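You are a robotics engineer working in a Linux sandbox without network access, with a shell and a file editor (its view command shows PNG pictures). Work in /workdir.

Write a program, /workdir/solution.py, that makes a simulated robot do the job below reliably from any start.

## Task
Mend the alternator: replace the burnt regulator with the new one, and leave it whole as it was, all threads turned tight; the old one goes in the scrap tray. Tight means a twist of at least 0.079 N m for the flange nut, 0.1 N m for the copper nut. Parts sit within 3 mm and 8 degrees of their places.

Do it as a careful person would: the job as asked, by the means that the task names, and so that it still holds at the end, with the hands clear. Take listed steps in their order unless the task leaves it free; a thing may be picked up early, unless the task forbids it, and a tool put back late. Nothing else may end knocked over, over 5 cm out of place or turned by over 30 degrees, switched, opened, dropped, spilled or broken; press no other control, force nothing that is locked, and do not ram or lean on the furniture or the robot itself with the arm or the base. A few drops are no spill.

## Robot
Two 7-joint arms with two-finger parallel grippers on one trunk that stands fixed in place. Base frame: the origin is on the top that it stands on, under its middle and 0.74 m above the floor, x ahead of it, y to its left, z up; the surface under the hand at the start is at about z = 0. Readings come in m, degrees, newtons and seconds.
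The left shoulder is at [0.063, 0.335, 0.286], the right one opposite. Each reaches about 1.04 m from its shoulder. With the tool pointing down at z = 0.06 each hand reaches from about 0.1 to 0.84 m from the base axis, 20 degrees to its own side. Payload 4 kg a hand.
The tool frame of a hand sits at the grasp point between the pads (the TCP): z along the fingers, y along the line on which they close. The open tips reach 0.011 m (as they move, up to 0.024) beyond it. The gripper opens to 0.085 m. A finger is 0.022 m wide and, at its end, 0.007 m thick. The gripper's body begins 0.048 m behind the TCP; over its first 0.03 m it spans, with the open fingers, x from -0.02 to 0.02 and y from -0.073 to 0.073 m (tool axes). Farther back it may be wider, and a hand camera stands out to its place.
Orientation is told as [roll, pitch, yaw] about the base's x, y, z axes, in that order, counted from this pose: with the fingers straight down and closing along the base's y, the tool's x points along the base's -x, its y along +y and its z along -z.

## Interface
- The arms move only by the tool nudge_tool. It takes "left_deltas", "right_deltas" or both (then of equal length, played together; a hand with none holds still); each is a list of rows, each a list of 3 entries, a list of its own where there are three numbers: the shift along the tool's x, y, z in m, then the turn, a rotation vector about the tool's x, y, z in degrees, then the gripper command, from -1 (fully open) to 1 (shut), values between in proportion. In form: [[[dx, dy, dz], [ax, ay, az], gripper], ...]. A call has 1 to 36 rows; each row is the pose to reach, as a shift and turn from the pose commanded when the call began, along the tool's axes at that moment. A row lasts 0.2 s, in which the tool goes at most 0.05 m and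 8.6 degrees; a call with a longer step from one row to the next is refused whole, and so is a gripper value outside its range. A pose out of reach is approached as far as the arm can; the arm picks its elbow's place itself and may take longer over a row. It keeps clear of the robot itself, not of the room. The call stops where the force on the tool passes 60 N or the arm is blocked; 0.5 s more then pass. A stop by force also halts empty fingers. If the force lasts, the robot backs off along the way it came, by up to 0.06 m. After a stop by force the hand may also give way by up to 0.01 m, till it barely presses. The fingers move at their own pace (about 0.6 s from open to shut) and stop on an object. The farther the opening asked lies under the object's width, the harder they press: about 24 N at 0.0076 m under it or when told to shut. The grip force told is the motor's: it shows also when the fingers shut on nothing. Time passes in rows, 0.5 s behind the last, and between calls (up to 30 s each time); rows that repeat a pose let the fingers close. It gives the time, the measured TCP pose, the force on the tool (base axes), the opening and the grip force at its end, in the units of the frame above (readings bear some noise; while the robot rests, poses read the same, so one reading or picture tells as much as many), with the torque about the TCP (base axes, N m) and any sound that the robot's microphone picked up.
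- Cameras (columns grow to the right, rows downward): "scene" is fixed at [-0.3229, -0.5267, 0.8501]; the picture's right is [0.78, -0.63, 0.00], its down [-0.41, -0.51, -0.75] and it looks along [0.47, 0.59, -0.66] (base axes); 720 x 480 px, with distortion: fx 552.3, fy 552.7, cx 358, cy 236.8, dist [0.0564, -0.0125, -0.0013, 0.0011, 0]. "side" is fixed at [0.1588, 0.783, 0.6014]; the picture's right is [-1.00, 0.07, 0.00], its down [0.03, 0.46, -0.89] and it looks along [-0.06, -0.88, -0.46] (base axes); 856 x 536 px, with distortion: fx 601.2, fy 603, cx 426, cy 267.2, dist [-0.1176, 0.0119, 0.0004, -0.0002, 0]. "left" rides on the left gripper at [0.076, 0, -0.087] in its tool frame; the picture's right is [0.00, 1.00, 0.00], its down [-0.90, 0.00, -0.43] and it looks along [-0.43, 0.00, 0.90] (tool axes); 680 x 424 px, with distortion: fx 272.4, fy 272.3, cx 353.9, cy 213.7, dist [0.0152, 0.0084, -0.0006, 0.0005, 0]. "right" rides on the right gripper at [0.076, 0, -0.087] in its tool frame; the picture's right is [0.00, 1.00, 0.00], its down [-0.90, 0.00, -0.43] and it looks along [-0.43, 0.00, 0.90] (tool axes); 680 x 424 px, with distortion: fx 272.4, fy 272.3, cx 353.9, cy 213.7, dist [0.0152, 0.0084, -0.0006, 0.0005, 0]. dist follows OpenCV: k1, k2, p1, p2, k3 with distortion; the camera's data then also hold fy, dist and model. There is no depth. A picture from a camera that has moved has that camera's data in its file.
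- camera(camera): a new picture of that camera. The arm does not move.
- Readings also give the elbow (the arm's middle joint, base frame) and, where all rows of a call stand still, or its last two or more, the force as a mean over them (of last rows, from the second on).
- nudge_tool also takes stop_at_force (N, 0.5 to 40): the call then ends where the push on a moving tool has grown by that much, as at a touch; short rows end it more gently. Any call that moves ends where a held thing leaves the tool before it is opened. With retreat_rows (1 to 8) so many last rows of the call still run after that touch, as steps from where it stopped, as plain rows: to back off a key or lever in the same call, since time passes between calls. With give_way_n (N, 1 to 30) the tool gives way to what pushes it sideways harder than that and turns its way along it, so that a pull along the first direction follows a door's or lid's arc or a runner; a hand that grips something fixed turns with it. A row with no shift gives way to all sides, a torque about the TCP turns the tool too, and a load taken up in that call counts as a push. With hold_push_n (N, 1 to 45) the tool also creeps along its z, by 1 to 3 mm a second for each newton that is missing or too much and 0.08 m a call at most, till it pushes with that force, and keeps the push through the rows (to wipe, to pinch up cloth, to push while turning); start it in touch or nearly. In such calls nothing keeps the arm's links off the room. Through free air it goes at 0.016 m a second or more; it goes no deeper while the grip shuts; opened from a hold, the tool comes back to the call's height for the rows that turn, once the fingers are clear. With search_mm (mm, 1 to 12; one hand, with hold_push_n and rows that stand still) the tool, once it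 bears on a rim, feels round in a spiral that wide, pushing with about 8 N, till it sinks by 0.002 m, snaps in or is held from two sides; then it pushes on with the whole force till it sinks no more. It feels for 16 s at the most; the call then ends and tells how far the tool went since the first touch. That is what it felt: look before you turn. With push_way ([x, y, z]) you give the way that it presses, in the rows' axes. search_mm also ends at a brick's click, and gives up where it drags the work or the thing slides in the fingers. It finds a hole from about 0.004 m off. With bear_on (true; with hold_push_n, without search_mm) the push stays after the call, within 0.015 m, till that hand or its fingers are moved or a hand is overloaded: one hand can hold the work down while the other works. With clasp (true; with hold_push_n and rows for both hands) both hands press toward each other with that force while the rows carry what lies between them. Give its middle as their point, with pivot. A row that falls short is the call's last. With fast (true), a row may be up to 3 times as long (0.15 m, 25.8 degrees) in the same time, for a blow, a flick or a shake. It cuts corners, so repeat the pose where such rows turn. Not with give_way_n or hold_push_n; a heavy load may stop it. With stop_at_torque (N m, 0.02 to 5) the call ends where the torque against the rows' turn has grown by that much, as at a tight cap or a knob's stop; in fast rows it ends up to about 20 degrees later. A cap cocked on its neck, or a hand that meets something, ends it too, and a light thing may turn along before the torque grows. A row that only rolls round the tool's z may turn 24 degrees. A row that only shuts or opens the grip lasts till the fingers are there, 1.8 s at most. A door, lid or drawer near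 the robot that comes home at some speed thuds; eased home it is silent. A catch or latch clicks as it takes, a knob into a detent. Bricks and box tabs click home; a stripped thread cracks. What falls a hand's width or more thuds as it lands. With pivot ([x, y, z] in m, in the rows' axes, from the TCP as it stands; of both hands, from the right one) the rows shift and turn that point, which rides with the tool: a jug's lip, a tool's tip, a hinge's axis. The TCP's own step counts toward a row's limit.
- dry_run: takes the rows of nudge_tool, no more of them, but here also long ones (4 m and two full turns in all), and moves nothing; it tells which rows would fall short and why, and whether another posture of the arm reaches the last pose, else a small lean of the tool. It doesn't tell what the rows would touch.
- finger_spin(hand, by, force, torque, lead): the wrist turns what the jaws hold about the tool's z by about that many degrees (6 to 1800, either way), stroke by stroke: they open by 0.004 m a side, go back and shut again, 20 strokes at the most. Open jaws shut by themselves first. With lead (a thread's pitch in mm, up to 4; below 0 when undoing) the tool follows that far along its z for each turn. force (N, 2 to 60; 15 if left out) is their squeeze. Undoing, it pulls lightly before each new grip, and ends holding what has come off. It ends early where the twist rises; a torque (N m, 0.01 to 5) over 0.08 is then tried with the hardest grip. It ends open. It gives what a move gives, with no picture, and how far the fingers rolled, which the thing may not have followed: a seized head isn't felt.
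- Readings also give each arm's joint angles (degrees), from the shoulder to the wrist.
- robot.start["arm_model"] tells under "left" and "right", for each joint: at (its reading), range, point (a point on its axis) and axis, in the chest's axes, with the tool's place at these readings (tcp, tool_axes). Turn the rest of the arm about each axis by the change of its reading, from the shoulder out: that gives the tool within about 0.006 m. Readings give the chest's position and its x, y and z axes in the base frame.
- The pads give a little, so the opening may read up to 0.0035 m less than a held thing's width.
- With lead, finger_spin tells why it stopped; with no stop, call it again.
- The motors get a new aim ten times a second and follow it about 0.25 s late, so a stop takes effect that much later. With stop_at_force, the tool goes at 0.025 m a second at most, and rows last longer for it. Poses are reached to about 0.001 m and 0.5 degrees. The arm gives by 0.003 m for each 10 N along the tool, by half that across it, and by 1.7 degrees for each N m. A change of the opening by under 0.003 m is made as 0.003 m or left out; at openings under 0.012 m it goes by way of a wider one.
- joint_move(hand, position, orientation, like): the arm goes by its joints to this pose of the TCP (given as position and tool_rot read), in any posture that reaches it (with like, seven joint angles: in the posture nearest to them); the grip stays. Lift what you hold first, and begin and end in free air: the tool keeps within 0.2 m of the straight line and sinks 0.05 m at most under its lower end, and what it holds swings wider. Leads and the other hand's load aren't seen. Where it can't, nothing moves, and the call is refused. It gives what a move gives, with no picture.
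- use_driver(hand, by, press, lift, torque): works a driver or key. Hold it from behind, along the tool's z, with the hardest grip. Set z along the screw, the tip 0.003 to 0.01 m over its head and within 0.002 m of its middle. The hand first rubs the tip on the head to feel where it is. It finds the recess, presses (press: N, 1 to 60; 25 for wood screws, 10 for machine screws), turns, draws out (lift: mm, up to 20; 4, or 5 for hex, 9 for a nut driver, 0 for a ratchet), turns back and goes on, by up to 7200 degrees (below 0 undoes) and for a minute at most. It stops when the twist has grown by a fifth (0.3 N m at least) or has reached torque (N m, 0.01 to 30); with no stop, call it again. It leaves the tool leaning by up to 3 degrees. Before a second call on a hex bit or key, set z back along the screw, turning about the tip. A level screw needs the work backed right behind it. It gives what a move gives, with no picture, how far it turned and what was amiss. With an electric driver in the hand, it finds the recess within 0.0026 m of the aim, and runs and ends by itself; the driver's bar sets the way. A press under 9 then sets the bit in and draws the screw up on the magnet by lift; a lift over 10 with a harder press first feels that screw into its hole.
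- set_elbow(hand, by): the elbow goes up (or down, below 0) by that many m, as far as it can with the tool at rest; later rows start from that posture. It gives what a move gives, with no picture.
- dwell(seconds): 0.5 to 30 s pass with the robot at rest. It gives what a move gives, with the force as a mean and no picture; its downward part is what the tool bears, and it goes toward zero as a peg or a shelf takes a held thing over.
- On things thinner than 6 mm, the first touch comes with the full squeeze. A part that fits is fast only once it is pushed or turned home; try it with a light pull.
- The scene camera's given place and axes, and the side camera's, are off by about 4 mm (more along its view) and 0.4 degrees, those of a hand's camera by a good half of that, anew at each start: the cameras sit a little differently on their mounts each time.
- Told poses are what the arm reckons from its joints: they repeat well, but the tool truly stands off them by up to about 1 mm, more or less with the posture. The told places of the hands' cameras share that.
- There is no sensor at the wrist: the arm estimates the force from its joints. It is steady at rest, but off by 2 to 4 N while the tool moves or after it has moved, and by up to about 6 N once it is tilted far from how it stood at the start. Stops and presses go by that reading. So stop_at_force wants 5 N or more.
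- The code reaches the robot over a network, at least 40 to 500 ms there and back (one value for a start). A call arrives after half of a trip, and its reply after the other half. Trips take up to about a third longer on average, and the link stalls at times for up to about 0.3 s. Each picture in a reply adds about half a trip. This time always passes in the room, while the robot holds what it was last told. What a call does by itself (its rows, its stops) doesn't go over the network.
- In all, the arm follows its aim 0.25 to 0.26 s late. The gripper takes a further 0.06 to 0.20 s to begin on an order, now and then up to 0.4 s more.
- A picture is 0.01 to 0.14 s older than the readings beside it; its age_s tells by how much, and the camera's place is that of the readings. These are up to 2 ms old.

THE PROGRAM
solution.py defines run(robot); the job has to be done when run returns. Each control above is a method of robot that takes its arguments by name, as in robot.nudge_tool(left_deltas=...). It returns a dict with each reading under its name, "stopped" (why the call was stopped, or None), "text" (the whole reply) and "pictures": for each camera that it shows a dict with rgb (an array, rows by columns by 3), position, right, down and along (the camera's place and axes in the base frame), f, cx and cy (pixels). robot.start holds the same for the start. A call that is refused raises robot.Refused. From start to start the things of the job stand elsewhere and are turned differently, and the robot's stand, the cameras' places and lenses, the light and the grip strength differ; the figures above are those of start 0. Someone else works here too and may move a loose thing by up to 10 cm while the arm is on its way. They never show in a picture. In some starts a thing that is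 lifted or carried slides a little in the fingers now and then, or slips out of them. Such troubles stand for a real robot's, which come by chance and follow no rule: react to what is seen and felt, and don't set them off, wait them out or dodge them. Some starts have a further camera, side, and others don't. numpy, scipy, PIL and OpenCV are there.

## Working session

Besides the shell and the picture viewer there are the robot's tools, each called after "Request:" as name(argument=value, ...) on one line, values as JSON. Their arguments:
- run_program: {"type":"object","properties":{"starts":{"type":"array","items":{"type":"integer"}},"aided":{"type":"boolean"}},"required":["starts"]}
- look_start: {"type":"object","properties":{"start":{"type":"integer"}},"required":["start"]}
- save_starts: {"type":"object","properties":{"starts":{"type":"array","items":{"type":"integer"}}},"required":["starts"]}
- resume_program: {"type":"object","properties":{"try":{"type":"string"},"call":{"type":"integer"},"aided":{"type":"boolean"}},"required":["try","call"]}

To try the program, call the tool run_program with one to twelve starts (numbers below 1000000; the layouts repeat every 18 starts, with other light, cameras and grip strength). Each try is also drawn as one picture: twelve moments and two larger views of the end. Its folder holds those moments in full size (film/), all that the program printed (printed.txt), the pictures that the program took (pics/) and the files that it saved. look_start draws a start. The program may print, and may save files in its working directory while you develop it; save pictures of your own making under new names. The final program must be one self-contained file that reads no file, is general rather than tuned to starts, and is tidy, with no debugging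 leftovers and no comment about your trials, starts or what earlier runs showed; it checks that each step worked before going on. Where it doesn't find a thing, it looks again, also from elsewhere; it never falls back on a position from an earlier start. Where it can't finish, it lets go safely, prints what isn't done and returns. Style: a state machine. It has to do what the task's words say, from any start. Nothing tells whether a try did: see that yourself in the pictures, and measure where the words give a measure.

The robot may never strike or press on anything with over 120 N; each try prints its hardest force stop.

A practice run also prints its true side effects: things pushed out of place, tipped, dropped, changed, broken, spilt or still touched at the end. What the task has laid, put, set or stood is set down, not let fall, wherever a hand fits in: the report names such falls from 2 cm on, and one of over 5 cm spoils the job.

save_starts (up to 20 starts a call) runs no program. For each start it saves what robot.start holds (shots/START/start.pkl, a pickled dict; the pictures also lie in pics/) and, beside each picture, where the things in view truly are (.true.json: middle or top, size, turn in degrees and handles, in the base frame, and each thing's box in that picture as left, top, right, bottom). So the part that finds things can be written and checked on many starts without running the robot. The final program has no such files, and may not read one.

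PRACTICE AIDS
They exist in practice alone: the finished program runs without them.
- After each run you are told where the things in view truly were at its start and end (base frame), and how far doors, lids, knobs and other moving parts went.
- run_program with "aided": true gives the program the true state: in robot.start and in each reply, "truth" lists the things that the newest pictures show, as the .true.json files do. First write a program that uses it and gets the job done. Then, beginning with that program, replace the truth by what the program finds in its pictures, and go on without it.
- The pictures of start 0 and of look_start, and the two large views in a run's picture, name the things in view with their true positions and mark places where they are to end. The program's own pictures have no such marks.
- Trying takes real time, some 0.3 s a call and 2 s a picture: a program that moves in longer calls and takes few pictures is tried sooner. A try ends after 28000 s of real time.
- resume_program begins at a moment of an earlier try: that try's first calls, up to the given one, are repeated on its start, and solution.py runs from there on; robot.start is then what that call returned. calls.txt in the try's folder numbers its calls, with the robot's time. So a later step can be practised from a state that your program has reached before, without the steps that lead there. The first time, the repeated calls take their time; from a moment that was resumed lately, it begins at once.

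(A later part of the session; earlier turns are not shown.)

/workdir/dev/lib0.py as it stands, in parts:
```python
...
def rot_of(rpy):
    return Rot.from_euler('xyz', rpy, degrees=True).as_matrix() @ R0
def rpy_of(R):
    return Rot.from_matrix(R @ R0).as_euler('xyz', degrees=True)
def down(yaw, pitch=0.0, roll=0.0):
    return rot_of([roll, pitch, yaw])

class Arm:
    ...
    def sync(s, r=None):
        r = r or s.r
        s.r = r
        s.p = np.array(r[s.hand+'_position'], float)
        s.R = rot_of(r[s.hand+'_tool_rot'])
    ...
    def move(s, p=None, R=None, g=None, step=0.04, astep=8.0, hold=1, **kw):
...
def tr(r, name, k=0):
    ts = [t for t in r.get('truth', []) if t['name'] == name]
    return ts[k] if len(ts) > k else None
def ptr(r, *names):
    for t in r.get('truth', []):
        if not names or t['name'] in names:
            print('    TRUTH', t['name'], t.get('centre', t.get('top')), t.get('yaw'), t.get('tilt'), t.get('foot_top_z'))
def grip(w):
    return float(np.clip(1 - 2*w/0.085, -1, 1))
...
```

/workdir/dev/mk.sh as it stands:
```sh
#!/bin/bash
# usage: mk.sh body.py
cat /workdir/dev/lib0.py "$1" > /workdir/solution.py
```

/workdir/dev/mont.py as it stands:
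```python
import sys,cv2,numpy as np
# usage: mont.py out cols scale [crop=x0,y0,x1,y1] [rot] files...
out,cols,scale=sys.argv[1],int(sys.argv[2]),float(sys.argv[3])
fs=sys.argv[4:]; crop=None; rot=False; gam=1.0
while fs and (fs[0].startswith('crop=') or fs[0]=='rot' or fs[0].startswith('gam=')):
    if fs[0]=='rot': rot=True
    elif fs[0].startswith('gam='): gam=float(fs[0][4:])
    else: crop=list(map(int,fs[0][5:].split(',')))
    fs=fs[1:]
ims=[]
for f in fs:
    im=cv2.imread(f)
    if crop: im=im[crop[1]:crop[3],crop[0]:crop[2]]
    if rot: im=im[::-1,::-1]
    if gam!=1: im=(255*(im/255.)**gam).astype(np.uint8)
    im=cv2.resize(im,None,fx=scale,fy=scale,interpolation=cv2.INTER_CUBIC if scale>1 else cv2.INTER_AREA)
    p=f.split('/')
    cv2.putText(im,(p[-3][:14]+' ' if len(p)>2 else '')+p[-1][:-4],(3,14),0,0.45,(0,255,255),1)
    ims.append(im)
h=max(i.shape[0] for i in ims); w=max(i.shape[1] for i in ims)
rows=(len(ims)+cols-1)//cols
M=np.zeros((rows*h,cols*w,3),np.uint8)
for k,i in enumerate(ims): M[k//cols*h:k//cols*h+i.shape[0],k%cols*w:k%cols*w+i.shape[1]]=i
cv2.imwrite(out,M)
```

```bash
cd /workdir; cat >> dev/lib0.py <<'EOF'

def brief(A, tag=''):
    r=A.r; h=A.hand
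    print(f"[{r['clock']:.0f}] {tag} p={r[h+'_position']} rot={r[h+'_tool_rot']} F={r[h+'_contact_force']} Tz={r[h+'_torque'][2]} w={r[h+'_width']} gf={r[h+'_grasp_force']} q7={r[h+'_joint angles'][6]} {r['stopped'] or ''}")
def seq(A, steps, **kw):
    """steps: list of (dz_tool, roll_deg, g) absolute from the call's start"""
    rows=[]; z0=a0=0
    for z,a,g in steps:
        n=max(1,math.ceil(abs(a-a0)/24))
        rows+=[[[0,0,z0+(z-z0)*(i+1)/n],[0,0,a0+(a-a0)*(i+1)/n],float(g)] for i in range(n)]
        z0,a0=z,a
    r=A.robot.nudge_tool(**{A.hand+'_deltas':rows},**kw)
    A.g=rows[-1][2]; A.r=r
    if r['stopped']: A.sync(r)
    else:
        A.p=A.p+A.R@[0,0,z0]; A.R=A.R@Rot.from_rotvec([0,0,a0],degrees=True).as_matrix()
    return r
def yaw_for_q7(A, q7):
    return rpy_of(A.R)[2] + (A.r[A.hand+'_joint angles'][6]-q7)
def unscrew(A, c, af, pitch, name, k0=0):
    go=grip(af+0.011)
    A.move([c[0],c[1],0.23], g=go)
    d = 140 - A.r[A.hand+'_joint angles'][6]
    yaw = rpy_of(A.R)[2]-d
    yaw2 = round((yaw-30)/60)*60+30
    seq(A,[(0,d-(yaw2-yaw),go)]); brief(A,'ready')
    A.move([c[0],c[1],c[2]], step=0.01, hold=2); brief(A,'down')
    dz=-pitch*300/360
    for k in range(12):
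        if k==0: steps=[(0,0,1),(dz,-300,1),(dz-0.002,-300,1),(dz-0.002,-300,1)]
        else: steps=[(0.002,0,go),(0.002,300,go),(0.002,300,1),(0.002+dz,0,1),(dz,0,1),(dz,0,1)]
        r=seq(A,steps)
        lag=A.p[2]-r[A.hand+'_position'][2]
        brief(A,f'stroke {k} lag={lag*1e3:.1f}'); t=tr(r,name,k0); print('      ',t['centre'],t['yaw'],t['foot_top_z'])
        if lag<0.0007: return True
def put(A, xy, z, yaw, wopen):
    A.move([A.p[0],A.p[1],0.25], step=0.02)
    A.robot.camera(camera=A.hand)
    q7=A.r[A.hand+'_joint angles'][6]
    if q7<-60: seq(A,[(0,150,A.g)])
    A.move([xy[0],xy[1],0.25], down(yaw))
    A.move([xy[0],xy[1],z+0.01]); 
    A.move([xy[0],xy[1],z], step=0.004,hold=2); brief(A,'set')
    A.move(g=grip(wopen),hold=0)
    A.move([xy[0],xy[1],z+0.04]); A.robot.camera(camera=A.hand)
    A.move([xy[0],xy[1],0.25])
EOF
cat > dev/e4.py <<'EOF'

def run(robot):
    s = robot.start
    L = Arm(robot,'left',s); Rr = Arm(robot,'right',s)
    r = Rr.move([0.35,-0.3,0.45])
    L.move([0.185,0.1,0.28])
    unscrew(L,[0.185,0.1,0.199],0.013,0.00125,'copper nut')
    put(L,[0.30,0.20],0.026,0,0.03); ptr(L.r,'copper nut')
    L.move([0.185,0.1,0.25],down(0),g=grip(0.035)); L.move([0.185,0.1,0.187],step=0.02); L.move(g=1,hold=0); brief(L,'bush')
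    put(L,[0.31,0.25],0.026,0,0.035); ptr(L.r,'insulating bush')
    L.move([0.124,0.11,0.25])
    unscrew(L,[0.124,0.11,0.187],0.010,0.001,'flange nut',0)
    put(L,[0.32,0.29],0.026,0,0.03); ptr(L.r,'flange nut')
    L.move([0.124,0.03,0.25])
    unscrew(L,[0.124,0.03,0.187],0.010,0.001,'flange nut',1)
    put(L,[0.28,0.16],0.026,0,0.03); ptr(L.r,'flange nut')
    L.move([0.15,0.07,0.25],down(0),g=grip(0.045)); robot.camera(camera='left')
    L.move([0.15,0.07,0.187],step=0.02); L.move(g=1,hold=0); brief(L,'cover')
    L.move([0.15,0.07,0.22],step=0.004,stop_at_force=15); brief(L,'lift'); ptr(L.r,'alternator cover','slip ring guard')
    L.move([0.15,0.07,0.27],step=0.02)
    robot.camera(camera='left'); robot.camera(camera='side')
    L.move([0.42,0.37,0.27]); L.move([0.42,0.37,0.07]); L.move([0.42,0.37,0.056],step=0.003,stop_at_force=6); brief(L,'cover down'); ptr(L.r,'alternator cover')
    L.move(g=grip(0.045),hold=0); L.move([0.42,0.37,0.3]); robot.camera(camera='left')
    L.move([0.2,0.07,0.3],g=-1)
    for p,R in [([0.19,0.07,0.22],down(0)),([0.15,0.07,0.22],down(0)),([0.15,0.07,0.22],down(90)),([0.14,0.07,0.22],down(180))]:
        L.move(p,R); brief(L,'look'); robot.camera(camera='left')
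    ptr(L.r)
EOF
dev/mk.sh dev/e4.py
```

```text
(no output)
```

Request:
run_program(starts=[0], aided=true)

```text
start 0: the program ran to its end; ended at 434 s after 105 calls; force stops 0; side effects: none; picture: runs/006_start0/film.png
truly, at the start (base frame, m): new regulator middle [0.009, -0.135, 0.012], turned 38.0 degrees; slip ring guard middle [0.148, 0.07, 0.146], turned -90.0 degrees; alternator cover middle [0.15, 0.07, 0.153], turned -90.0 degrees; insulating bush middle [0.185, 0.1, 0.167], turned -90.0 degrees; flange nut middle [0.124, 0.11, 0.165], turned -90.0 degrees; flange nut middle [0.124, 0.03, 0.165], turned -90.0 degrees; copper nut middle [0.185, 0.1, 0.177], turned -90.0 degrees; burnt regulator middle [0.117, 0.07, 0.146], turned -90.0 degrees; scrap top [0.154, -0.165, 0.004], turned -100.0 degrees; alternator leaflet middle [0.423, 0.047, 0.133], turned -106.0 degrees; bearing cap middle [0.385, -0.26, 0.01], turned -92.0 degrees
truly, at the end (base frame, m): new regulator middle [0.009, -0.135, 0.012], turned 38.0 degrees; slip ring guard middle [0.148, 0.07, 0.146], turned -90.0 degrees; alternator cover middle [0.421, 0.37, 0.024], turned -90.0 degrees; insulating bush middle [0.31, 0.25, 0.006], turned -90.0 degrees; flange nut middle [0.321, 0.29, 0.004], turned -119.0 degrees; flange nut middle [0.28, 0.16, 0.004], turned 60.0 degrees; copper nut middle [0.3, 0.2, 0.005], turned -120.0 degrees; burnt regulator middle [0.117, 0.07, 0.146], turned -90.0 degrees; scrap top [0.154, -0.165, 0.004], turned -100.0 degrees; alternator leaflet middle [0.423, 0.047, 0.133], turned -106.0 degrees; scrap tray middle [0.154, -0.165, 0.015], turned -100.0 degrees; bearing cap middle [0.385, -0.26, 0.01], turned -92.0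 degrees
0.0, 0.2, -90.0] F=[0.2, -2.3, -0.6] Tz=-0.13 w=0.0101 gf=24.1 q7=-110.0 
       [0.124, 0.03, 0.174] 88.0 [0.17, 0.178]
[364] stroke 9 lag=0.7 p=[0.1236, 0.0303, 0.1966] rot=[0.1, 0.0, -90.0] F=[0.7, -2.7, -1.1] Tz=0.01 w=0.0101 gf=24.0 q7=-108.6 
       [0.124, 0.03, 0.174] 30.0 [0.17, 0.178]
[375] stroke 10 lag=0.7 p=[0.1235, 0.0299, 0.1975] rot=[0.1, 0.0, -90.0] F=[-0.5, -2.5, -1.2] Tz=-0.08 w=0.0101 gf=23.6 q7=-110.4 
       [0.124, 0.03, 0.174] -31.0 [0.17, 0.179]
[388] set p=[0.2805, 0.1601, 0.0272] rot=[0.0, -0.2, 0.1] F=[1.1, -1.2, 6.5] Tz=-0.03 w=0.0101 gf=23.8 q7=170.2 
    TRUTH flange nut [0.321, 0.29, 0.004] -119.0 0 [0.0, 0.009]
    TRUTH flange nut [0.28, 0.16, 0.004] 60.0 0 [0.0, 0.009]
[400] cover p=[0.1498, 0.0701, 0.1863] rot=[0.0, 0.0, 0.0] F=[0.9, -2.0, -1.9] Tz=0.04 w=0.0271 gf=23.2 q7=108.7 
[402] lift p=[0.1504, 0.0702, 0.2195] rot=[0.0, 0.0, 0.0] F=[-0.1, -1.6, -1.5] Tz=0.03 w=0.0271 gf=23.9 q7=109.3 
    TRUTH slip ring guard [0.148, 0.07, 0.146] -90.0 0 [0.134, 0.157]
    TRUTH alternator cover [0.151, 0.07, 0.186] -90.0 0 [0.162, 0.21]
[415] cover down p=[0.4206, 0.3702, 0.0568] rot=[0.1, 0.1, 0.0] F=[0.4, -0.7, 3.0] Tz=0.03 w=0.0271 gf=24.3 q7=120.1 
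    TRUTH alternator cover [0.421, 0.37, 0.024] -90.0 0 [0.0, 0.048]
[424] look p=[0.1903, 0.0705, 0.219] rot=[0.1, 0.1, 0.0] F=[0.0, -1.3, -1.3] Tz=-0.01 w=0.0847 gf=0.0 q7=130.3 
[426] look p=[0.1505, 0.0703, 0.219] rot=[0.0, 0.0, 0.0] F=[1.4, -0.5, -0.2] Tz=-0.01 w=0.0847 gf=0.0 q7=114.1 
[430] look p=[0.1502, 0.0701, 0.2188] rot=[0.0, 0.0, 90.2] F=[0.8, -1.1, 0.6] Tz=-0.04 w=0.0847 gf=0.1 q7=24.9 
[434] look p=[0.14, 0.07, 0.219] rot=[0.1, 0.1, -179.9] F=[0.2, 0.4, -1.3] Tz=-0.09 w=0.0847 gf=0.0 q7=-70.6 
    TRUTH new regulator [0.009, -0.135, 0.012] 38.0 0 [0.0, 0.024]
    TRUTH slip ring guard [0.148, 0.07, 0.146] -90.0 0 [0.134, 0.157]
    TRUTH alternator cover [0.421, 0.37, 0.024] -90.0 0 [0.0, 0.048]
    TRUTH insulating bush [0.31, 0.25, 0.006] -90.0 0 [0.0, 0.012]
    TRUTH flange nut [0.321, 0.29, 0.004] -119.0 0 [0.0, 0.009]
    TRUTH flange nut [0.28, 0.16, 0.004] 60.0 0 [0.0, 0.009]
    TRUTH copper nut [0.3, 0.2, 0.005] -120.0 0 [0.0, 0.009]
    TRUTH burnt regulator [0.117, 0.07, 0.146] -90.0 0 [0.134, 0.158]
    TRUTH scrap [0.154, -0.165, 0.004] -100.0 None None
    TRUTH alternator leaflet [0.423, 0.047, 0.133] -106.0 0 [0.0, 0.265]
    TRUTH scrap tray [0.154, -0.165, 0.015] -100.0 0 [0.0, 0.03]
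    TRUTH bearing cap [0.385, -0.26, 0.01] -92.0 0 [0.0, 0.02]
```

```bash
cd /workdir; cut -c1-170 runs/006*/printed.txt | sed 's/rot=.*F=/F=/' | head -90; ls runs/006*/pics/*png | xargs -n1 basename | tr '\n' ' '
```

```text
[7] ready p=[0.1849, 0.1003, 0.2304] F=[0.6, -0.2, 1.1] Tz=0.02 w=0.024 gf=0.1 q7=149.3 
[9] down p=[0.1852, 0.1003, 0.1988] F=[-0.5, 0.0, 0.0] Tz=-0.06 w=0.024 gf=0.0 q7=147.2 
[16] stroke 0 lag=1.8 p=[0.1851, 0.1004, 0.2002] F=[0.8, -2.5, -6.4] Tz=0.02 w=0.0132 gf=23.7 q7=-149.9 
       [0.185, 0.1, 0.178] -151.0 [0.174, 0.183]
[28] stroke 1 lag=2.1 p=[0.185, 0.1003, 0.201] F=[-0.2, -2.3, -7.2] Tz=0.02 w=0.0132 gf=24.7 q7=-150.9 
       [0.185, 0.1, 0.18] 149.0 [0.175, 0.184]
[39] stroke 2 lag=2.0 p=[0.185, 0.1, 0.2021] F=[-0.1, -1.1, -7.1] Tz=0.0 w=0.0127 gf=23.6 q7=-151.5 
       [0.185, 0.1, 0.181] 90.0 [0.176, 0.185]
[50] stroke 3 lag=1.7 p=[0.1849, 0.0999, 0.2035] F=[0.6, -2.0, -7.7] Tz=0.0 w=0.0127 gf=24.1 q7=-151.4 
       [0.185, 0.1, 0.182] 30.0 [0.177, 0.186]
[61] stroke 4 lag=1.8 p=[0.1852, 0.0997, 0.2044] F=[-1.1, -0.6, -5.3] Tz=0.06 w=0.0127 gf=23.6 q7=-151.0 
       [0.185, 0.1, 0.183] -30.0 [0.178, 0.187]
[72] stroke 5 lag=2.1 p=[0.1851, 0.1, 0.2051] F=[0.1, -1.3, -8.2] Tz=0.11 w=0.0127 gf=23.7 q7=-152.3 
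       [0.185, 0.1, 0.184] -90.0 [0.179, 0.188]
[83] stroke 6 lag=2.0 p=[0.1852, 0.1, 0.2063] F=[1.1, -2.3, -6.7] Tz=0.01 w=0.0127 gf=23.5 q7=-151.4 
       [0.185, 0.1, 0.185] -150.0 [0.18, 0.189]
[95] stroke 7 lag=0.1 p=[0.185, 0.1002, 0.2092] F=[-1.1, -1.0, -1.2] Tz=-0.05 w=0.0127 gf=24.8 q7=-152.1 
       [0.185, 0.1, 0.187] 150.0 [0.183, 0.192]
[108] set p=[0.3001, 0.1997, 0.0265] F=[-2.1, -1.3, 4.4] Tz=0.01 w=0.0127 gf=24.1 q7=154.6 
    TRUTH copper nut [0.3, 0.2, 0.005] -120.0 0 [0.0, 0.009]
[119] bush p=[0.1854, 0.1001, 0.1867] F=[0.6, -1.5, 0.0] Tz=-0.01 w=0.0209 gf=23.7 q7=116.6 
[127] set p=[0.3107, 0.2501, 0.0263] F=[-0.3, -1.5, -0.5] Tz=0.11 w=0.0209 gf=24.0 q7=156.5 
    TRUTH insulating bush [0.31, 0.25, 0.006] -90.0 0 [0.0, 0.012]
[137] ready p=[0.1244, 0.1101, 0.2292] F=[-0.8, -1.3, 0.7] Tz=-0.06 w=0.0211 gf=0.1 q7=141.8 
[139] down p=[0.1238, 0.1107, 0.1872] F=[-0.8, -1.6, -0.2] Tz=0.04 w=0.0211 gf=0.0 q7=137.6 
[146] stroke 0 lag=1.7 p=[0.1242, 0.1105, 0.1881] F=[1.0, -2.4, -6.8] Tz=-0.08 w=0.0101 gf=24.1 q7=-163.1 
       [0.124, 0.11, 0.166] -151.0 [0.162, 0.17]
[159] stroke 1 lag=2.2 p=[0.1243, 0.1101, 0.1885] F=[0.6, -2.7, -5.7] Tz=-0.05 w=0.0101 gf=23.7 q7=-163.0 
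       [0.124, 0.11, 0.167] 150.0 [0.163, 0.171]
[172] stroke 2 lag=2.1 p=[0.124, 0.1101, 0.1894] F=[0.8, -2.1, -7.1] Tz=-0.02 w=0.0101 gf=23.7 q7=-163.0 
       [0.124, 0.11, 0.168] 90.0 [0.164, 0.172]
[185] stroke 3 lag=2.2 p=[0.1241, 0.1104, 0.1901] F=[-0.3, -2.8, -7.9] Tz=-0.05 w=0.0101 gf=24.2 q7=-162.5 
       [0.124, 0.11, 0.169] 30.0 [0.164, 0.173]
[198] stroke 4 lag=1.7 p=[0.1243, 0.1104, 0.1915] F=[0.9, -0.9, -4.2] Tz=0.01 w=0.0101 gf=23.7 q7=-162.5 
       [0.124, 0.11, 0.169] -30.0 [0.165, 0.174]
[212] stroke 5 lag=2.1 p=[0.1242, 0.11, 0.1919] F=[-0.6, -2.9, -7.4] Tz=-0.03 w=0.0101 gf=23.8 q7=-162.4 
       [0.124, 0.11, 0.17] -90.0 [0.166, 0.175]
[225] stroke 6 lag=2.4 p=[0.1242, 0.1104, 0.1924] F=[0.1, -1.7, -5.5] Tz=0.01 w=0.0101 gf=24.0 q7=-162.0 
       [0.124, 0.11, 0.171] -150.0 [0.167, 0.175]
[238] stroke 7 lag=0.5 p=[0.1243, 0.1103, 0.1952] F=[-0.3, -0.3, -0.9] Tz=0.0 w=0.0101 gf=24.1 q7=-161.9 
       [0.124, 0.11, 0.174] 151.0 [0.17, 0.178]
[251] set p=[0.3206, 0.2901, 0.0255] F=[0.4, 0.0, 0.4] Tz=-0.01 w=0.0101 gf=23.5 q7=79.4 
    TRUTH flange nut [0.321, 0.29, 0.004] -119.0 0 [0.0, 0.009]
    TRUTH flange nut [0.124, 0.03, 0.165] -90.0 0 [0.161, 0.17]
[263] ready p=[0.1246, 0.0298, 0.2298] F=[0.7, -0.7, -0.8] Tz=0.07 w=0.0211 gf=0.1 q7=140.2 
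[265] down p=[0.1243, 0.0304, 0.1862] F=[1.2, -0.5, 0.6] Tz=0.08 w=0.0211 gf=0.0 q7=146.1 
[272] stroke 0 lag=2.2 p=[0.1241, 0.0299, 0.1876] F=[0.5, -1.4, -6.6] Tz=0.02 w=0.0101 gf=23.9 q7=-101.5 
       [0.124, 0.03, 0.166] -150.0 [0.162, 0.17]
[282] stroke 1 lag=2.0 p=[0.1238, 0.0301, 0.1887] F=[0.5, -0.8, -3.9] Tz=-0.06 w=0.0101 gf=23.9 q7=-116.7 
       [0.124, 0.03, 0.167] 150.0 [0.163, 0.171]
[292] stroke 2 lag=2.2 p=[0.124, 0.0297, 0.1893] F=[0.9, 0.3, -4.4] Tz=-0.03 w=0.0101 gf=23.8 q7=-108.2 
       [0.124, 0.03, 0.168] 90.0 [0.163, 0.172]
[303] stroke 3 lag=2.0 p=[0.124, 0.0297, 0.1903] F=[0.7, -2.5, -8.6] Tz=-0.05 w=0.0101 gf=24.4 q7=-111.2 
       [0.124, 0.03, 0.169] 30.0 [0.164, 0.173]
[313] stroke 4 lag=2.1 p=[0.1241, 0.0304, 0.1911] F=[1.6, 0.0, -4.3] Tz=0.05 w=0.0101 gf=24.0 q7=-108.3 
       [0.124, 0.03, 0.169] -30.0 [0.165, 0.174]
[323] stroke 5 lag=2.2 p=[0.124, 0.0299, 0.1918] F=[-0.1, -0.6, -3.1] Tz=0.11 w=0.0101 gf=23.9 q7=-107.1 
       [0.124, 0.03, 0.17] -91.0 [0.166, 0.175]
[334] stroke 6 lag=2.2 p=[0.124, 0.0303, 0.1926] F=[0.4, -0.1, -3.8] Tz=-0.01 w=0.0101 gf=23.7 q7=-109.3 
       [0.124, 0.03, 0.171] -151.0 [0.167, 0.175]
[344] stroke 7 lag=0.9 p=[0.1241, 0.0307, 0.1948] F=[-0.6, -0.2, -0.3] Tz=-0.02 w=0.0113 gf=24.2 q7=-108.0 
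       [0.124, 0.031, 0.173] 133.0 [0.169, 0.178]
[354] stroke 8 lag=0.8 p=[0.1238, 0.0299, 0.1957] F=[0.2, -2.3, -0.6] Tz=-0.13 w=0.0101 gf=24.1 q7=-110.0 
       [0.124, 0.03, 0.174] 88.0 [0.17, 0.178]
[364] stroke 9 lag=0.7 p=[0.1236, 0.0303, 0.1966] F=[0.7, -2.7, -1.1] Tz=0.01 w=0.0101 gf=24.0 q7=-108.6 
       [0.124, 0.03, 0.174] 30.0 [0.17, 0.178]
[375] stroke 10 lag=0.7 p=[0.1235, 0.0299, 0.1975] F=[-0.5, -2.5, -1.2] Tz=-0.08 w=0.0101 gf=23.6 q7=-110.4 
       [0.124, 0.03, 0.174] -31.0 [0.17, 0.179]
[388] set p=[0.2805, 0.1601, 0.0272] F=[1.1, -1.2, 6.5] Tz=-0.03 w=0.0101 gf=23.8 q7=170.2 
    TRUTH flange nut [0.321, 0.29, 0.004] -119.0 0 [0.0, 0.009]
    TRUTH flange nut [0.28, 0.16, 0.004] 60.0 0 [0.0, 0.009]
[400] cover p=[0.1498, 0.0701, 0.1863] F=[0.9, -2.0, -1.9] Tz=0.04 w=0.0271 gf=23.2 q7=108.7 
[402] lift p=[0.1504, 0.0702, 0.2195] F=[-0.1, -1.6, -1.5] Tz=0.03 w=0.0271 gf=23.9 q7=109.3 
    TRUTH slip ring guard [0.148, 0.07, 0.146] -90.0 0 [0.134, 0.157]
    TRUTH alternator cover [0.151, 0.07, 0.186] -90.0 0 [0.162, 0.21]
[415] cover down p=[0.4206, 0.3702, 0.0568] F=[0.4, -0.7, 3.0] Tz=0.03 w=0.0271 gf=24.3 q7=120.1 
    TRUTH alternator cover [0.421, 0.37, 0.024] -90.0 0 [0.0, 0.048]
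[424] look p=[0.1903, 0.0705, 0.219] F=[0.0, -1.3, -1.3] Tz=-0.01 w=0.0847 gf=0.0 q7=130.3 
[426] look p=[0.1505, 0.0703, 0.219] F=[1.4, -0.5, -0.2] Tz=-0.01 w=0.0847 gf=0.0 q7=114.1 
[430] look p=[0.1502, 0.0701, 0.2188] F=[0.8, -1.1, 0.6] Tz=-0.04 w=0.0847 gf=0.1 q7=24.9 
[434] look p=[0.14, 0.07, 0.219] F=[0.2, 0.4, -1.3] Tz=-0.09 w=0.0847 gf=0.0 q7=-70.6 
    TRUTH new regulator [0.009, -0.135, 0.012] 38.0 0 [0.0, 0.024]
    TRUTH slip ring guard [0.148, 0.07, 0.146] -90.0 0 [0.134, 0.157]
    TRUTH alternator cover [0.421, 0.37, 0.024] -90.0 0 [0.0, 0.048]
    TRUTH insulating bush [0.31, 0.25, 0.006] -90.0 0 [0.0, 0.012]
    TRUTH flange nut [0.321, 0.29, 0.004] -119.0 0 [0.0, 0.009]
    TRUTH flange nut [0.28, 0.16, 0.004] 60.0 0 [0.0, 0.009]
    TRUTH copper nut [0.3, 0.2, 0.005] -120.0 0 [0.0, 0.009]
    TRUTH burnt regulator [0.117, 0.07, 0.146] -90.0 0 [0.134, 0.158]
    TRUTH scrap [0.154, -0.165, 0.004] -100.0 None None
000_left.png 000_right.png 000_scene.png 000_side.png 024_left.png 033_left.png 041_left.png 048_left.png 072_left.png 080_left.png 104_left.png 112_left.png 115_left.png 121_left.png 122_side.png 128_left.png 131_left.png 134_left.png 136_left.png 138_left.png 
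```

```bash
cd /workdir; P=runs/006_start0/pics; python3 dev/mont.py tmp/a.png 2 2.4 gam=0.75 crop=180,80,520,380 $P/131_left.png $P/134_left.png $P/136_left.png $P/138_left.png
```

```text
(no output)
```

View /workdir/tmp/a.png

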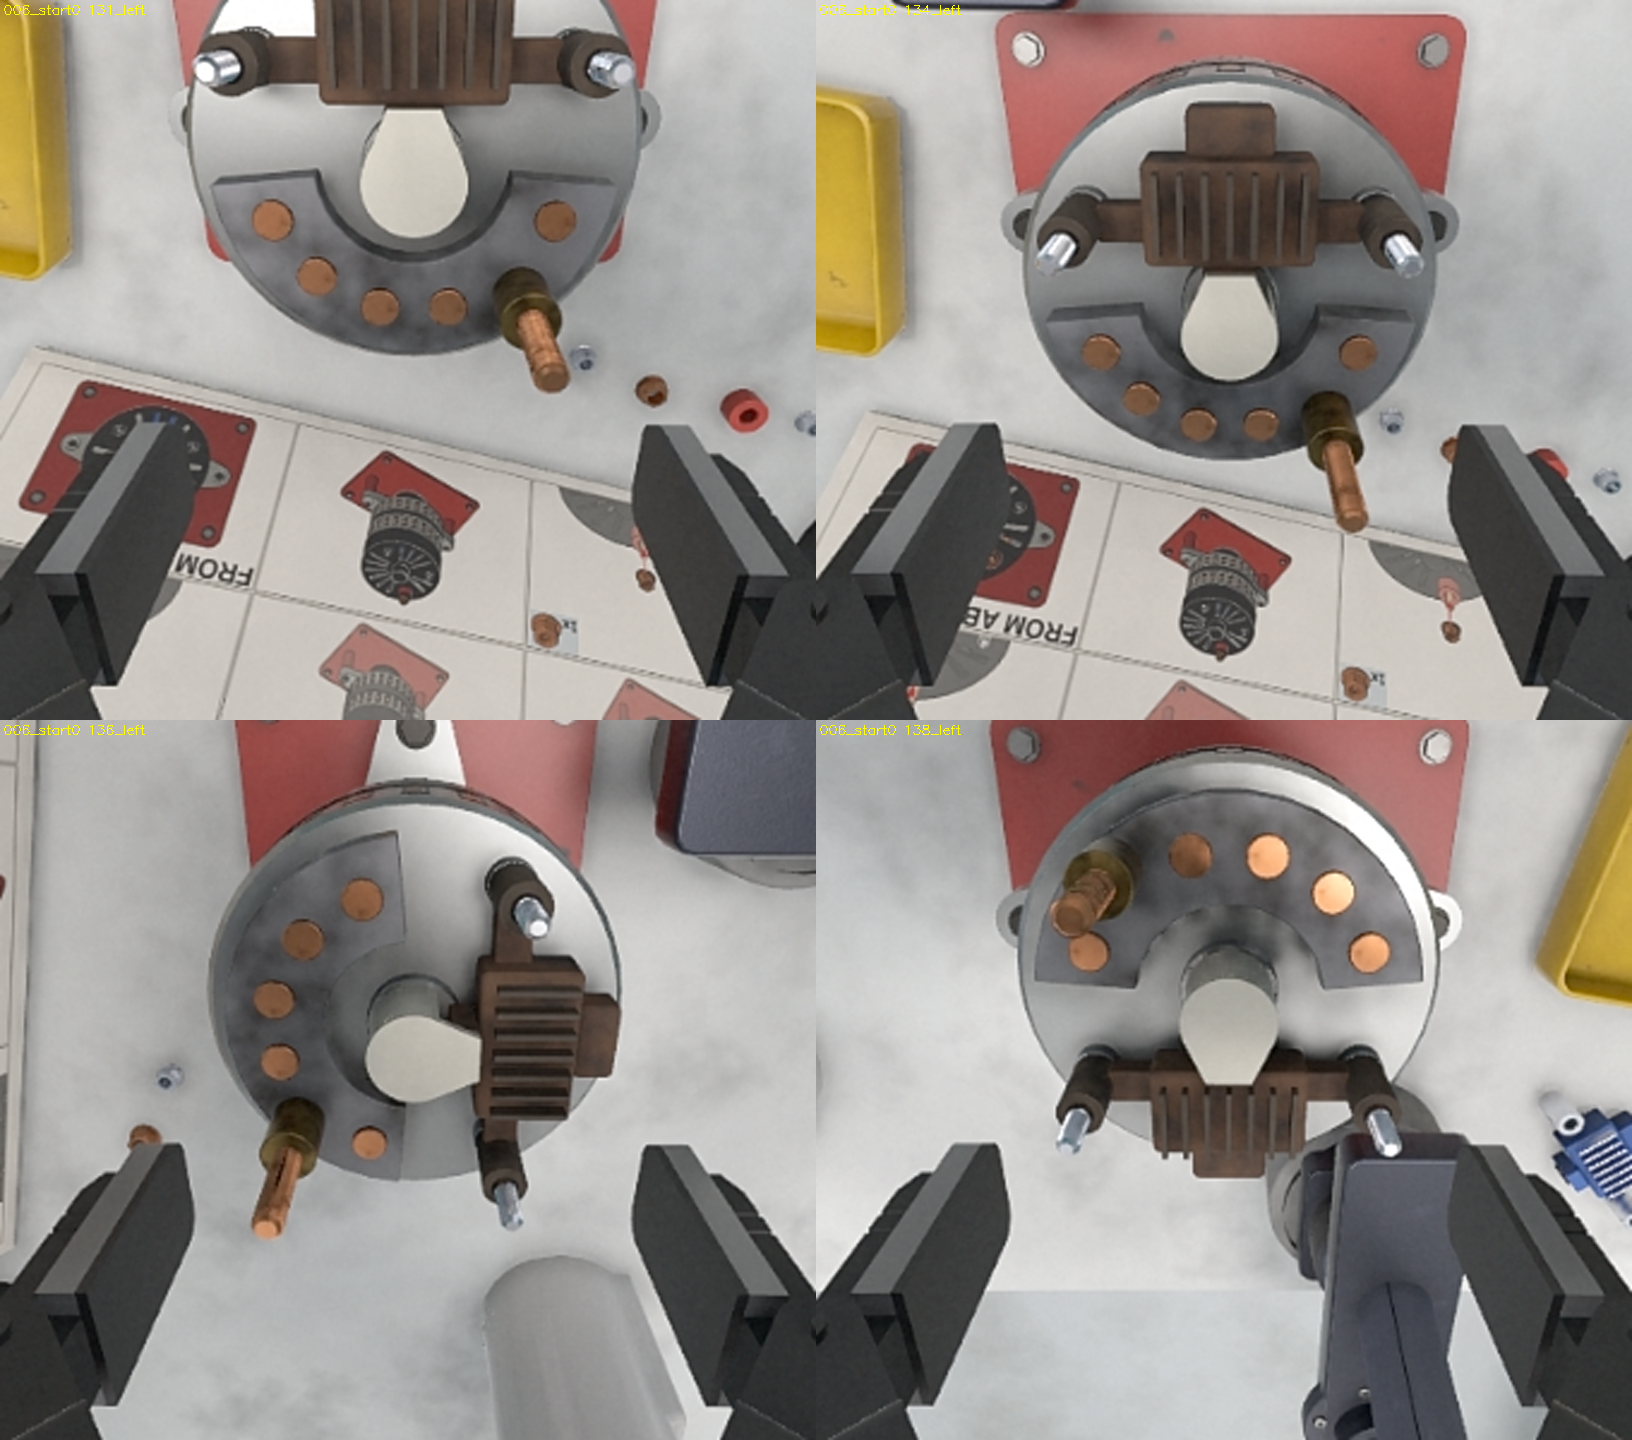

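```bash
cd /workdir; cat >> dev/lib0.py <<'EOF'

CAMP=np.array([0.076,0,-0.087])
def view(A, target, yaw, tilt, dist, aim=-8.0):
    """camera looks at target from 'dist', tool pitched by tilt (deg; + raises the view toward level)"""
    R=Rot.from_euler('z',yaw,degrees=True).as_matrix()@rot_of([0,-tilt,0])
    a=math.radians(25.5+aim)
    d=R@np.array([-math.sin(a),0,math.cos(a)])
    p=np.asarray(target)-dist*d-R@CAMP
    return p,R
EOF
cat > dev/e5.py <<'EOF'

def run(robot):
    s = robot.start
    L = Arm(robot,'left',s)
    def snap(tag):
        brief(L,tag); robot.camera(camera='left')
    L.move([0.15,0.07,0.25],down(90),g=-1)
    L.move([0.15,0.07,0.25],down(0),g=grip(0.04))
    L.move([0.151,0.07,0.19]); L.move([0.151,0.07,0.169],step=0.01,stop_at_force=8); snap('at guard')
    L.move(g=1,hold=0); snap('shut')
    for z in (0.171,0.174,0.18,0.20):
        L.move([0.151,0.07,z],step=0.002,hold=2); brief(L,'lift'); ptr(L.r,'slip ring guard')
    L.move([0.151,0.07,0.24]); snap('held')
    L.move([0.27,0.12,0.24]); L.move([0.27,0.12,0.05]); L.move([0.27,0.12,0.035],step=0.004,hold=2); snap('set')
    L.move(g=grip(0.04),hold=0); L.move([0.27,0.12,0.08]); snap('guard on table'); ptr(L.r,'slip ring guard')
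    L.move([0.27,0.12,0.26],g=-1)
    for yaw,tilt,dist in [(-90,35,0.16),(-45,30,0.16),(0,0,0.15),(90,35,0.16),(135,30,0.17),(180,30,0.17)]:
        p,R=view(L,[0.125,0.07,0.145],yaw,tilt,dist)
        L.move([L.p[0],L.p[1],0.27]); L.move([p[0],p[1],0.27],R); L.move(p,R); snap(f'view {yaw}')
    L.move([0.15,0.07,0.3]); L.move([0.15,0.07,0.3],down(90)); L.move([0.15,0.07,0.22]); snap('top')
EOF
dev/mk.sh dev/e5.py; python3 - <<'EOF'
exec(open('/workdir/dev/lib0.py').read())
for yaw,tilt,dist in [(-90,35,0.16),(-45,30,0.16),(0,0,0.15),(90,35,0.16),(135,30,0.17),(180,30,0.17)]:
    p,R=view(None,[0.125,0.07,0.145],yaw,tilt,dist); print(yaw,p.round(3),(p+R@CAMP).round(3),(p+R@[0,0,-0.3]).round(3))
EOF
```

```text
-90 [0.125 0.085 0.215] [0.125 0.197 0.242] [0.125 0.257 0.46 ]
-45 [0.119 0.076 0.216] [0.042 0.153 0.253] [0.013 0.182 0.476]
0 [0.156 0.07  0.201] [0.08  0.07  0.288] [0.156 0.07  0.501]
90 [0.125 0.055 0.215] [ 0.125 -0.057  0.242] [ 0.125 -0.117  0.46 ]
135 [0.136 0.059 0.223] [ 0.214 -0.019  0.26 ] [ 0.242 -0.047  0.482]
180 [0.141 0.07  0.223] [0.25 0.07 0.26] [0.291 0.07  0.482]
```

```bash
cd /workdir; sed -i 's/(-90,35,0.16),(-45,30,0.16)/(-80,12,0.16),(-30,15,0.16)/' dev/e5.py; dev/mk.sh dev/e5.py
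```

```text
(no output)
```

Request:
resume_program(try="006_start0", call=105, aided=true)

```text
start 0: the program ran to its end; ended at 512 s after 49 calls; force stops 0; side effects: none; picture: runs/007_start0/film.png
truly, at the start (base frame, m): new regulator middle [0.009, -0.135, 0.012], turned 38.0 degrees; slip ring guard middle [0.148, 0.07, 0.146], turned -90.0 degrees; alternator cover middle [0.15, 0.07, 0.153], turned -90.0 degrees; insulating bush middle [0.185, 0.1, 0.167], turned -90.0 degrees; flange nut middle [0.124, 0.11, 0.165], turned -90.0 degrees; flange nut middle [0.124, 0.03, 0.165], turned -90.0 degrees; copper nut middle [0.185, 0.1, 0.177], turned -90.0 degrees; burnt regulator middle [0.117, 0.07, 0.146], turned -90.0 degrees; scrap top [0.154, -0.165, 0.004], turned -100.0 degrees; alternator leaflet middle [0.423, 0.047, 0.133], turned -106.0 degrees; bearing cap middle [0.385, -0.26, 0.01], turned -92.0 degrees
truly, at the end (base frame, m): new regulator middle [0.009, -0.135, 0.012], turned 38.0 degrees; slip ring guard middle [0.243, 0.119, 0.009], turned -100.0 degrees; alternator cover middle [0.421, 0.37, 0.024], turned -90.0 degrees; insulating bush middle [0.31, 0.25, 0.006], turned -90.0 degrees; flange nut middle [0.321, 0.29, 0.004], turned -119.0 degrees; flange nut middle [0.28, 0.16, 0.004], turned 60.0 degrees; copper nut middle [0.3, 0.2, 0.005], turned -120.0 degrees; burnt regulator middle [0.117, 0.07, 0.146], turned -90.0 degrees; scrap top [0.154, -0.165, 0.004], turned -100.0 degrees; alternator leaflet middle [0.423, 0.047, 0.133], turned -106.0 degrees; scrap tray middle [0.154, -0.165, 0.015], turned -100.0 degrees; bearing cap middle [0.385, -0.26, 0.01], turned -92.0 degrees
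[445] at guard p=[0.1512, 0.0703, 0.1686] rot=[0.0, 0.1, 0.2] F=[0.1, -1.9, -0.3] Tz=-0.04 w=0.0401 gf=0.1 q7=130.6 
[447] shut p=[0.1511, 0.0702, 0.1687] rot=[0.0, 0.1, 0.1] F=[0.1, -2.1, -0.4] Tz=-0.05 w=0.0247 gf=23.8 q7=130.6 
[449] lift p=[0.1514, 0.0701, 0.171] rot=[-0.1, 0.1, 0.1] F=[0.9, -2.4, -0.5] Tz=-0.07 w=0.0247 gf=24.0 q7=130.0 
    TRUTH slip ring guard [0.148, 0.07, 0.148] -90.0 0 [0.136, 0.159]
[451] lift p=[0.151, 0.0706, 0.1739] rot=[-0.1, 0.1, 0.1] F=[-1.1, -2.4, -0.1] Tz=-0.06 w=0.0247 gf=23.1 q7=129.1 
    TRUTH slip ring guard [0.148, 0.07, 0.151] -90.0 0 [0.139, 0.162]
[453] lift p=[0.1512, 0.07, 0.1801] rot=[-0.1, 0.1, 0.1] F=[-1.8, -1.5, -1.2] Tz=-0.08 w=0.0247 gf=23.7 q7=127.2 
    TRUTH slip ring guard [0.148, 0.07, 0.157] -90.0 0 [0.145, 0.168]
[456] lift p=[0.1516, 0.0701, 0.2004] rot=[-0.1, 0.1, 0.1] F=[-0.1, -1.1, -0.6] Tz=0.03 w=0.0247 gf=23.7 q7=120.6 
    TRUTH slip ring guard [0.148, 0.07, 0.177] -90.0 0 [0.166, 0.189]
[458] held p=[0.1513, 0.0698, 0.2406] rot=[0.0, 0.1, 0.1] F=[0.0, -2.5, -0.9] Tz=-0.17 w=0.0247 gf=23.9 q7=107.2 
[464] set p=[0.2653, 0.1195, 0.0489] rot=[-0.4, 4.1, 0.0] F=[-7.2, -4.4, 36.6] Tz=0.14 w=0.0247 gf=23.4 q7=171.3 
[467] guard on table p=[0.2697, 0.1209, 0.0794] rot=[0.0, -0.1, 0.1] F=[0.7, -0.9, -0.7] Tz=0.06 w=0.0401 gf=0.0 q7=158.5 
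    TRUTH slip ring guard [0.243, 0.119, 0.009] -100.0 61 [-0.01, 0.027]
[476] view -80 p=[0.1276, 0.0569, 0.2151] rot=[-0.2, -11.8, -80.2] F=[-0.7, -1.0, 1.3] Tz=-0.05 w=0.0852 gf=0.0 q7=176.0 
[482] view -30 p=[0.134, 0.0653, 0.2159] rot=[0.2, -15.1, -30.1] F=[0.0, -0.8, -0.6] Tz=-0.02 w=0.0852 gf=0.1 q7=107.5 
[487] view 0 p=[0.1569, 0.0705, 0.201] rot=[0.1, 0.0, 0.2] F=[0.2, -0.5, -1.2] Tz=0.03 w=0.0852 gf=0.1 q7=114.0 
[494] view 90 p=[0.1254, 0.0554, 0.2149] rot=[0.2, -35.0, 89.7] F=[-1.7, -0.5, -2.1] Tz=0.04 w=0.0852 gf=0.0 q7=24.5 
[499] view 135 p=[0.1363, 0.0592, 0.223] rot=[0.1, -30.2, 135.1] F=[-0.4, -1.2, 0.4] Tz=0.0 w=0.0852 gf=0.1 q7=5.0 
[505] view 180 p=[0.1416, 0.0702, 0.2228] rot=[-0.2, -30.2, 180.0] F=[-0.5, -0.1, 1.6] Tz=-0.05 w=0.0852 gf=0.1 q7=-16.2 
[512] top p=[0.15, 0.0703, 0.2202] rot=[0.2, -0.1, 89.8] F=[0.0, -1.5, -1.5] Tz=0.0 w=0.0852 gf=0.1 q7=22.3
```

```bash
cd /workdir; head -12 runs/007*/printed.txt | cut -c1-170;  ls runs/007*/pics/*png | xargs -n1 basename | tr '\n' ' '; tail -3 runs/007*/calls.txt
```

```text
[445] at guard p=[0.1512, 0.0703, 0.1686] rot=[0.0, 0.1, 0.2] F=[0.1, -1.9, -0.3] Tz=-0.04 w=0.0401 gf=0.1 q7=130.6 
[447] shut p=[0.1511, 0.0702, 0.1687] rot=[0.0, 0.1, 0.1] F=[0.1, -2.1, -0.4] Tz=-0.05 w=0.0247 gf=23.8 q7=130.6 
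[449] lift p=[0.1514, 0.0701, 0.171] rot=[-0.1, 0.1, 0.1] F=[0.9, -2.4, -0.5] Tz=-0.07 w=0.0247 gf=24.0 q7=130.0 
    TRUTH slip ring guard [0.148, 0.07, 0.148] -90.0 0 [0.136, 0.159]
[451] lift p=[0.151, 0.0706, 0.1739] rot=[-0.1, 0.1, 0.1] F=[-1.1, -2.4, -0.1] Tz=-0.06 w=0.0247 gf=23.1 q7=129.1 
    TRUTH slip ring guard [0.148, 0.07, 0.151] -90.0 0 [0.139, 0.162]
[453] lift p=[0.1512, 0.07, 0.1801] rot=[-0.1, 0.1, 0.1] F=[-1.8, -1.5, -1.2] Tz=-0.08 w=0.0247 gf=23.7 q7=127.2 
    TRUTH slip ring guard [0.148, 0.07, 0.157] -90.0 0 [0.145, 0.168]
[456] lift p=[0.1516, 0.0701, 0.2004] rot=[-0.1, 0.1, 0.1] F=[-0.1, -1.1, -0.6] Tz=0.03 w=0.0247 gf=23.7 q7=120.6 
    TRUTH slip ring guard [0.148, 0.07, 0.177] -90.0 0 [0.166, 0.189]
[458] held p=[0.1513, 0.0698, 0.2406] rot=[0.0, 0.1, 0.1] F=[0.0, -2.5, -0.9] Tz=-0.17 w=0.0247 gf=23.9 q7=107.2 
[464] set p=[0.2653, 0.1195, 0.0489] rot=[-0.4, 4.1, 0.0] F=[-7.2, -4.4, 36.6] Tz=0.14 w=0.0247 gf=23.4 q7=171.3 
139_left.png 144_left.png 146_left.png 153_left.png 157_left.png 160_left.png 166_left.png 170_left.png 174_left.png 178_left.png 182_left.png 187_left.png 191_left.png 152 510.1 s nudge_tool
153 511.5 s nudge_tool
154 511.8 s camera
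```

```bash
cd /workdir; P=runs/007_start0/pics; python3 dev/mont.py tmp/a.png 3 1.9 gam=0.75 crop=205,90,495,360 $P/166_left.png $P/170_left.png $P/174_left.png $P/178_left.png $P/182_left.png $P/187_left.png $P/191_left.png $P/153_left.png $P/160_left.png
```

```text
(no output)
```

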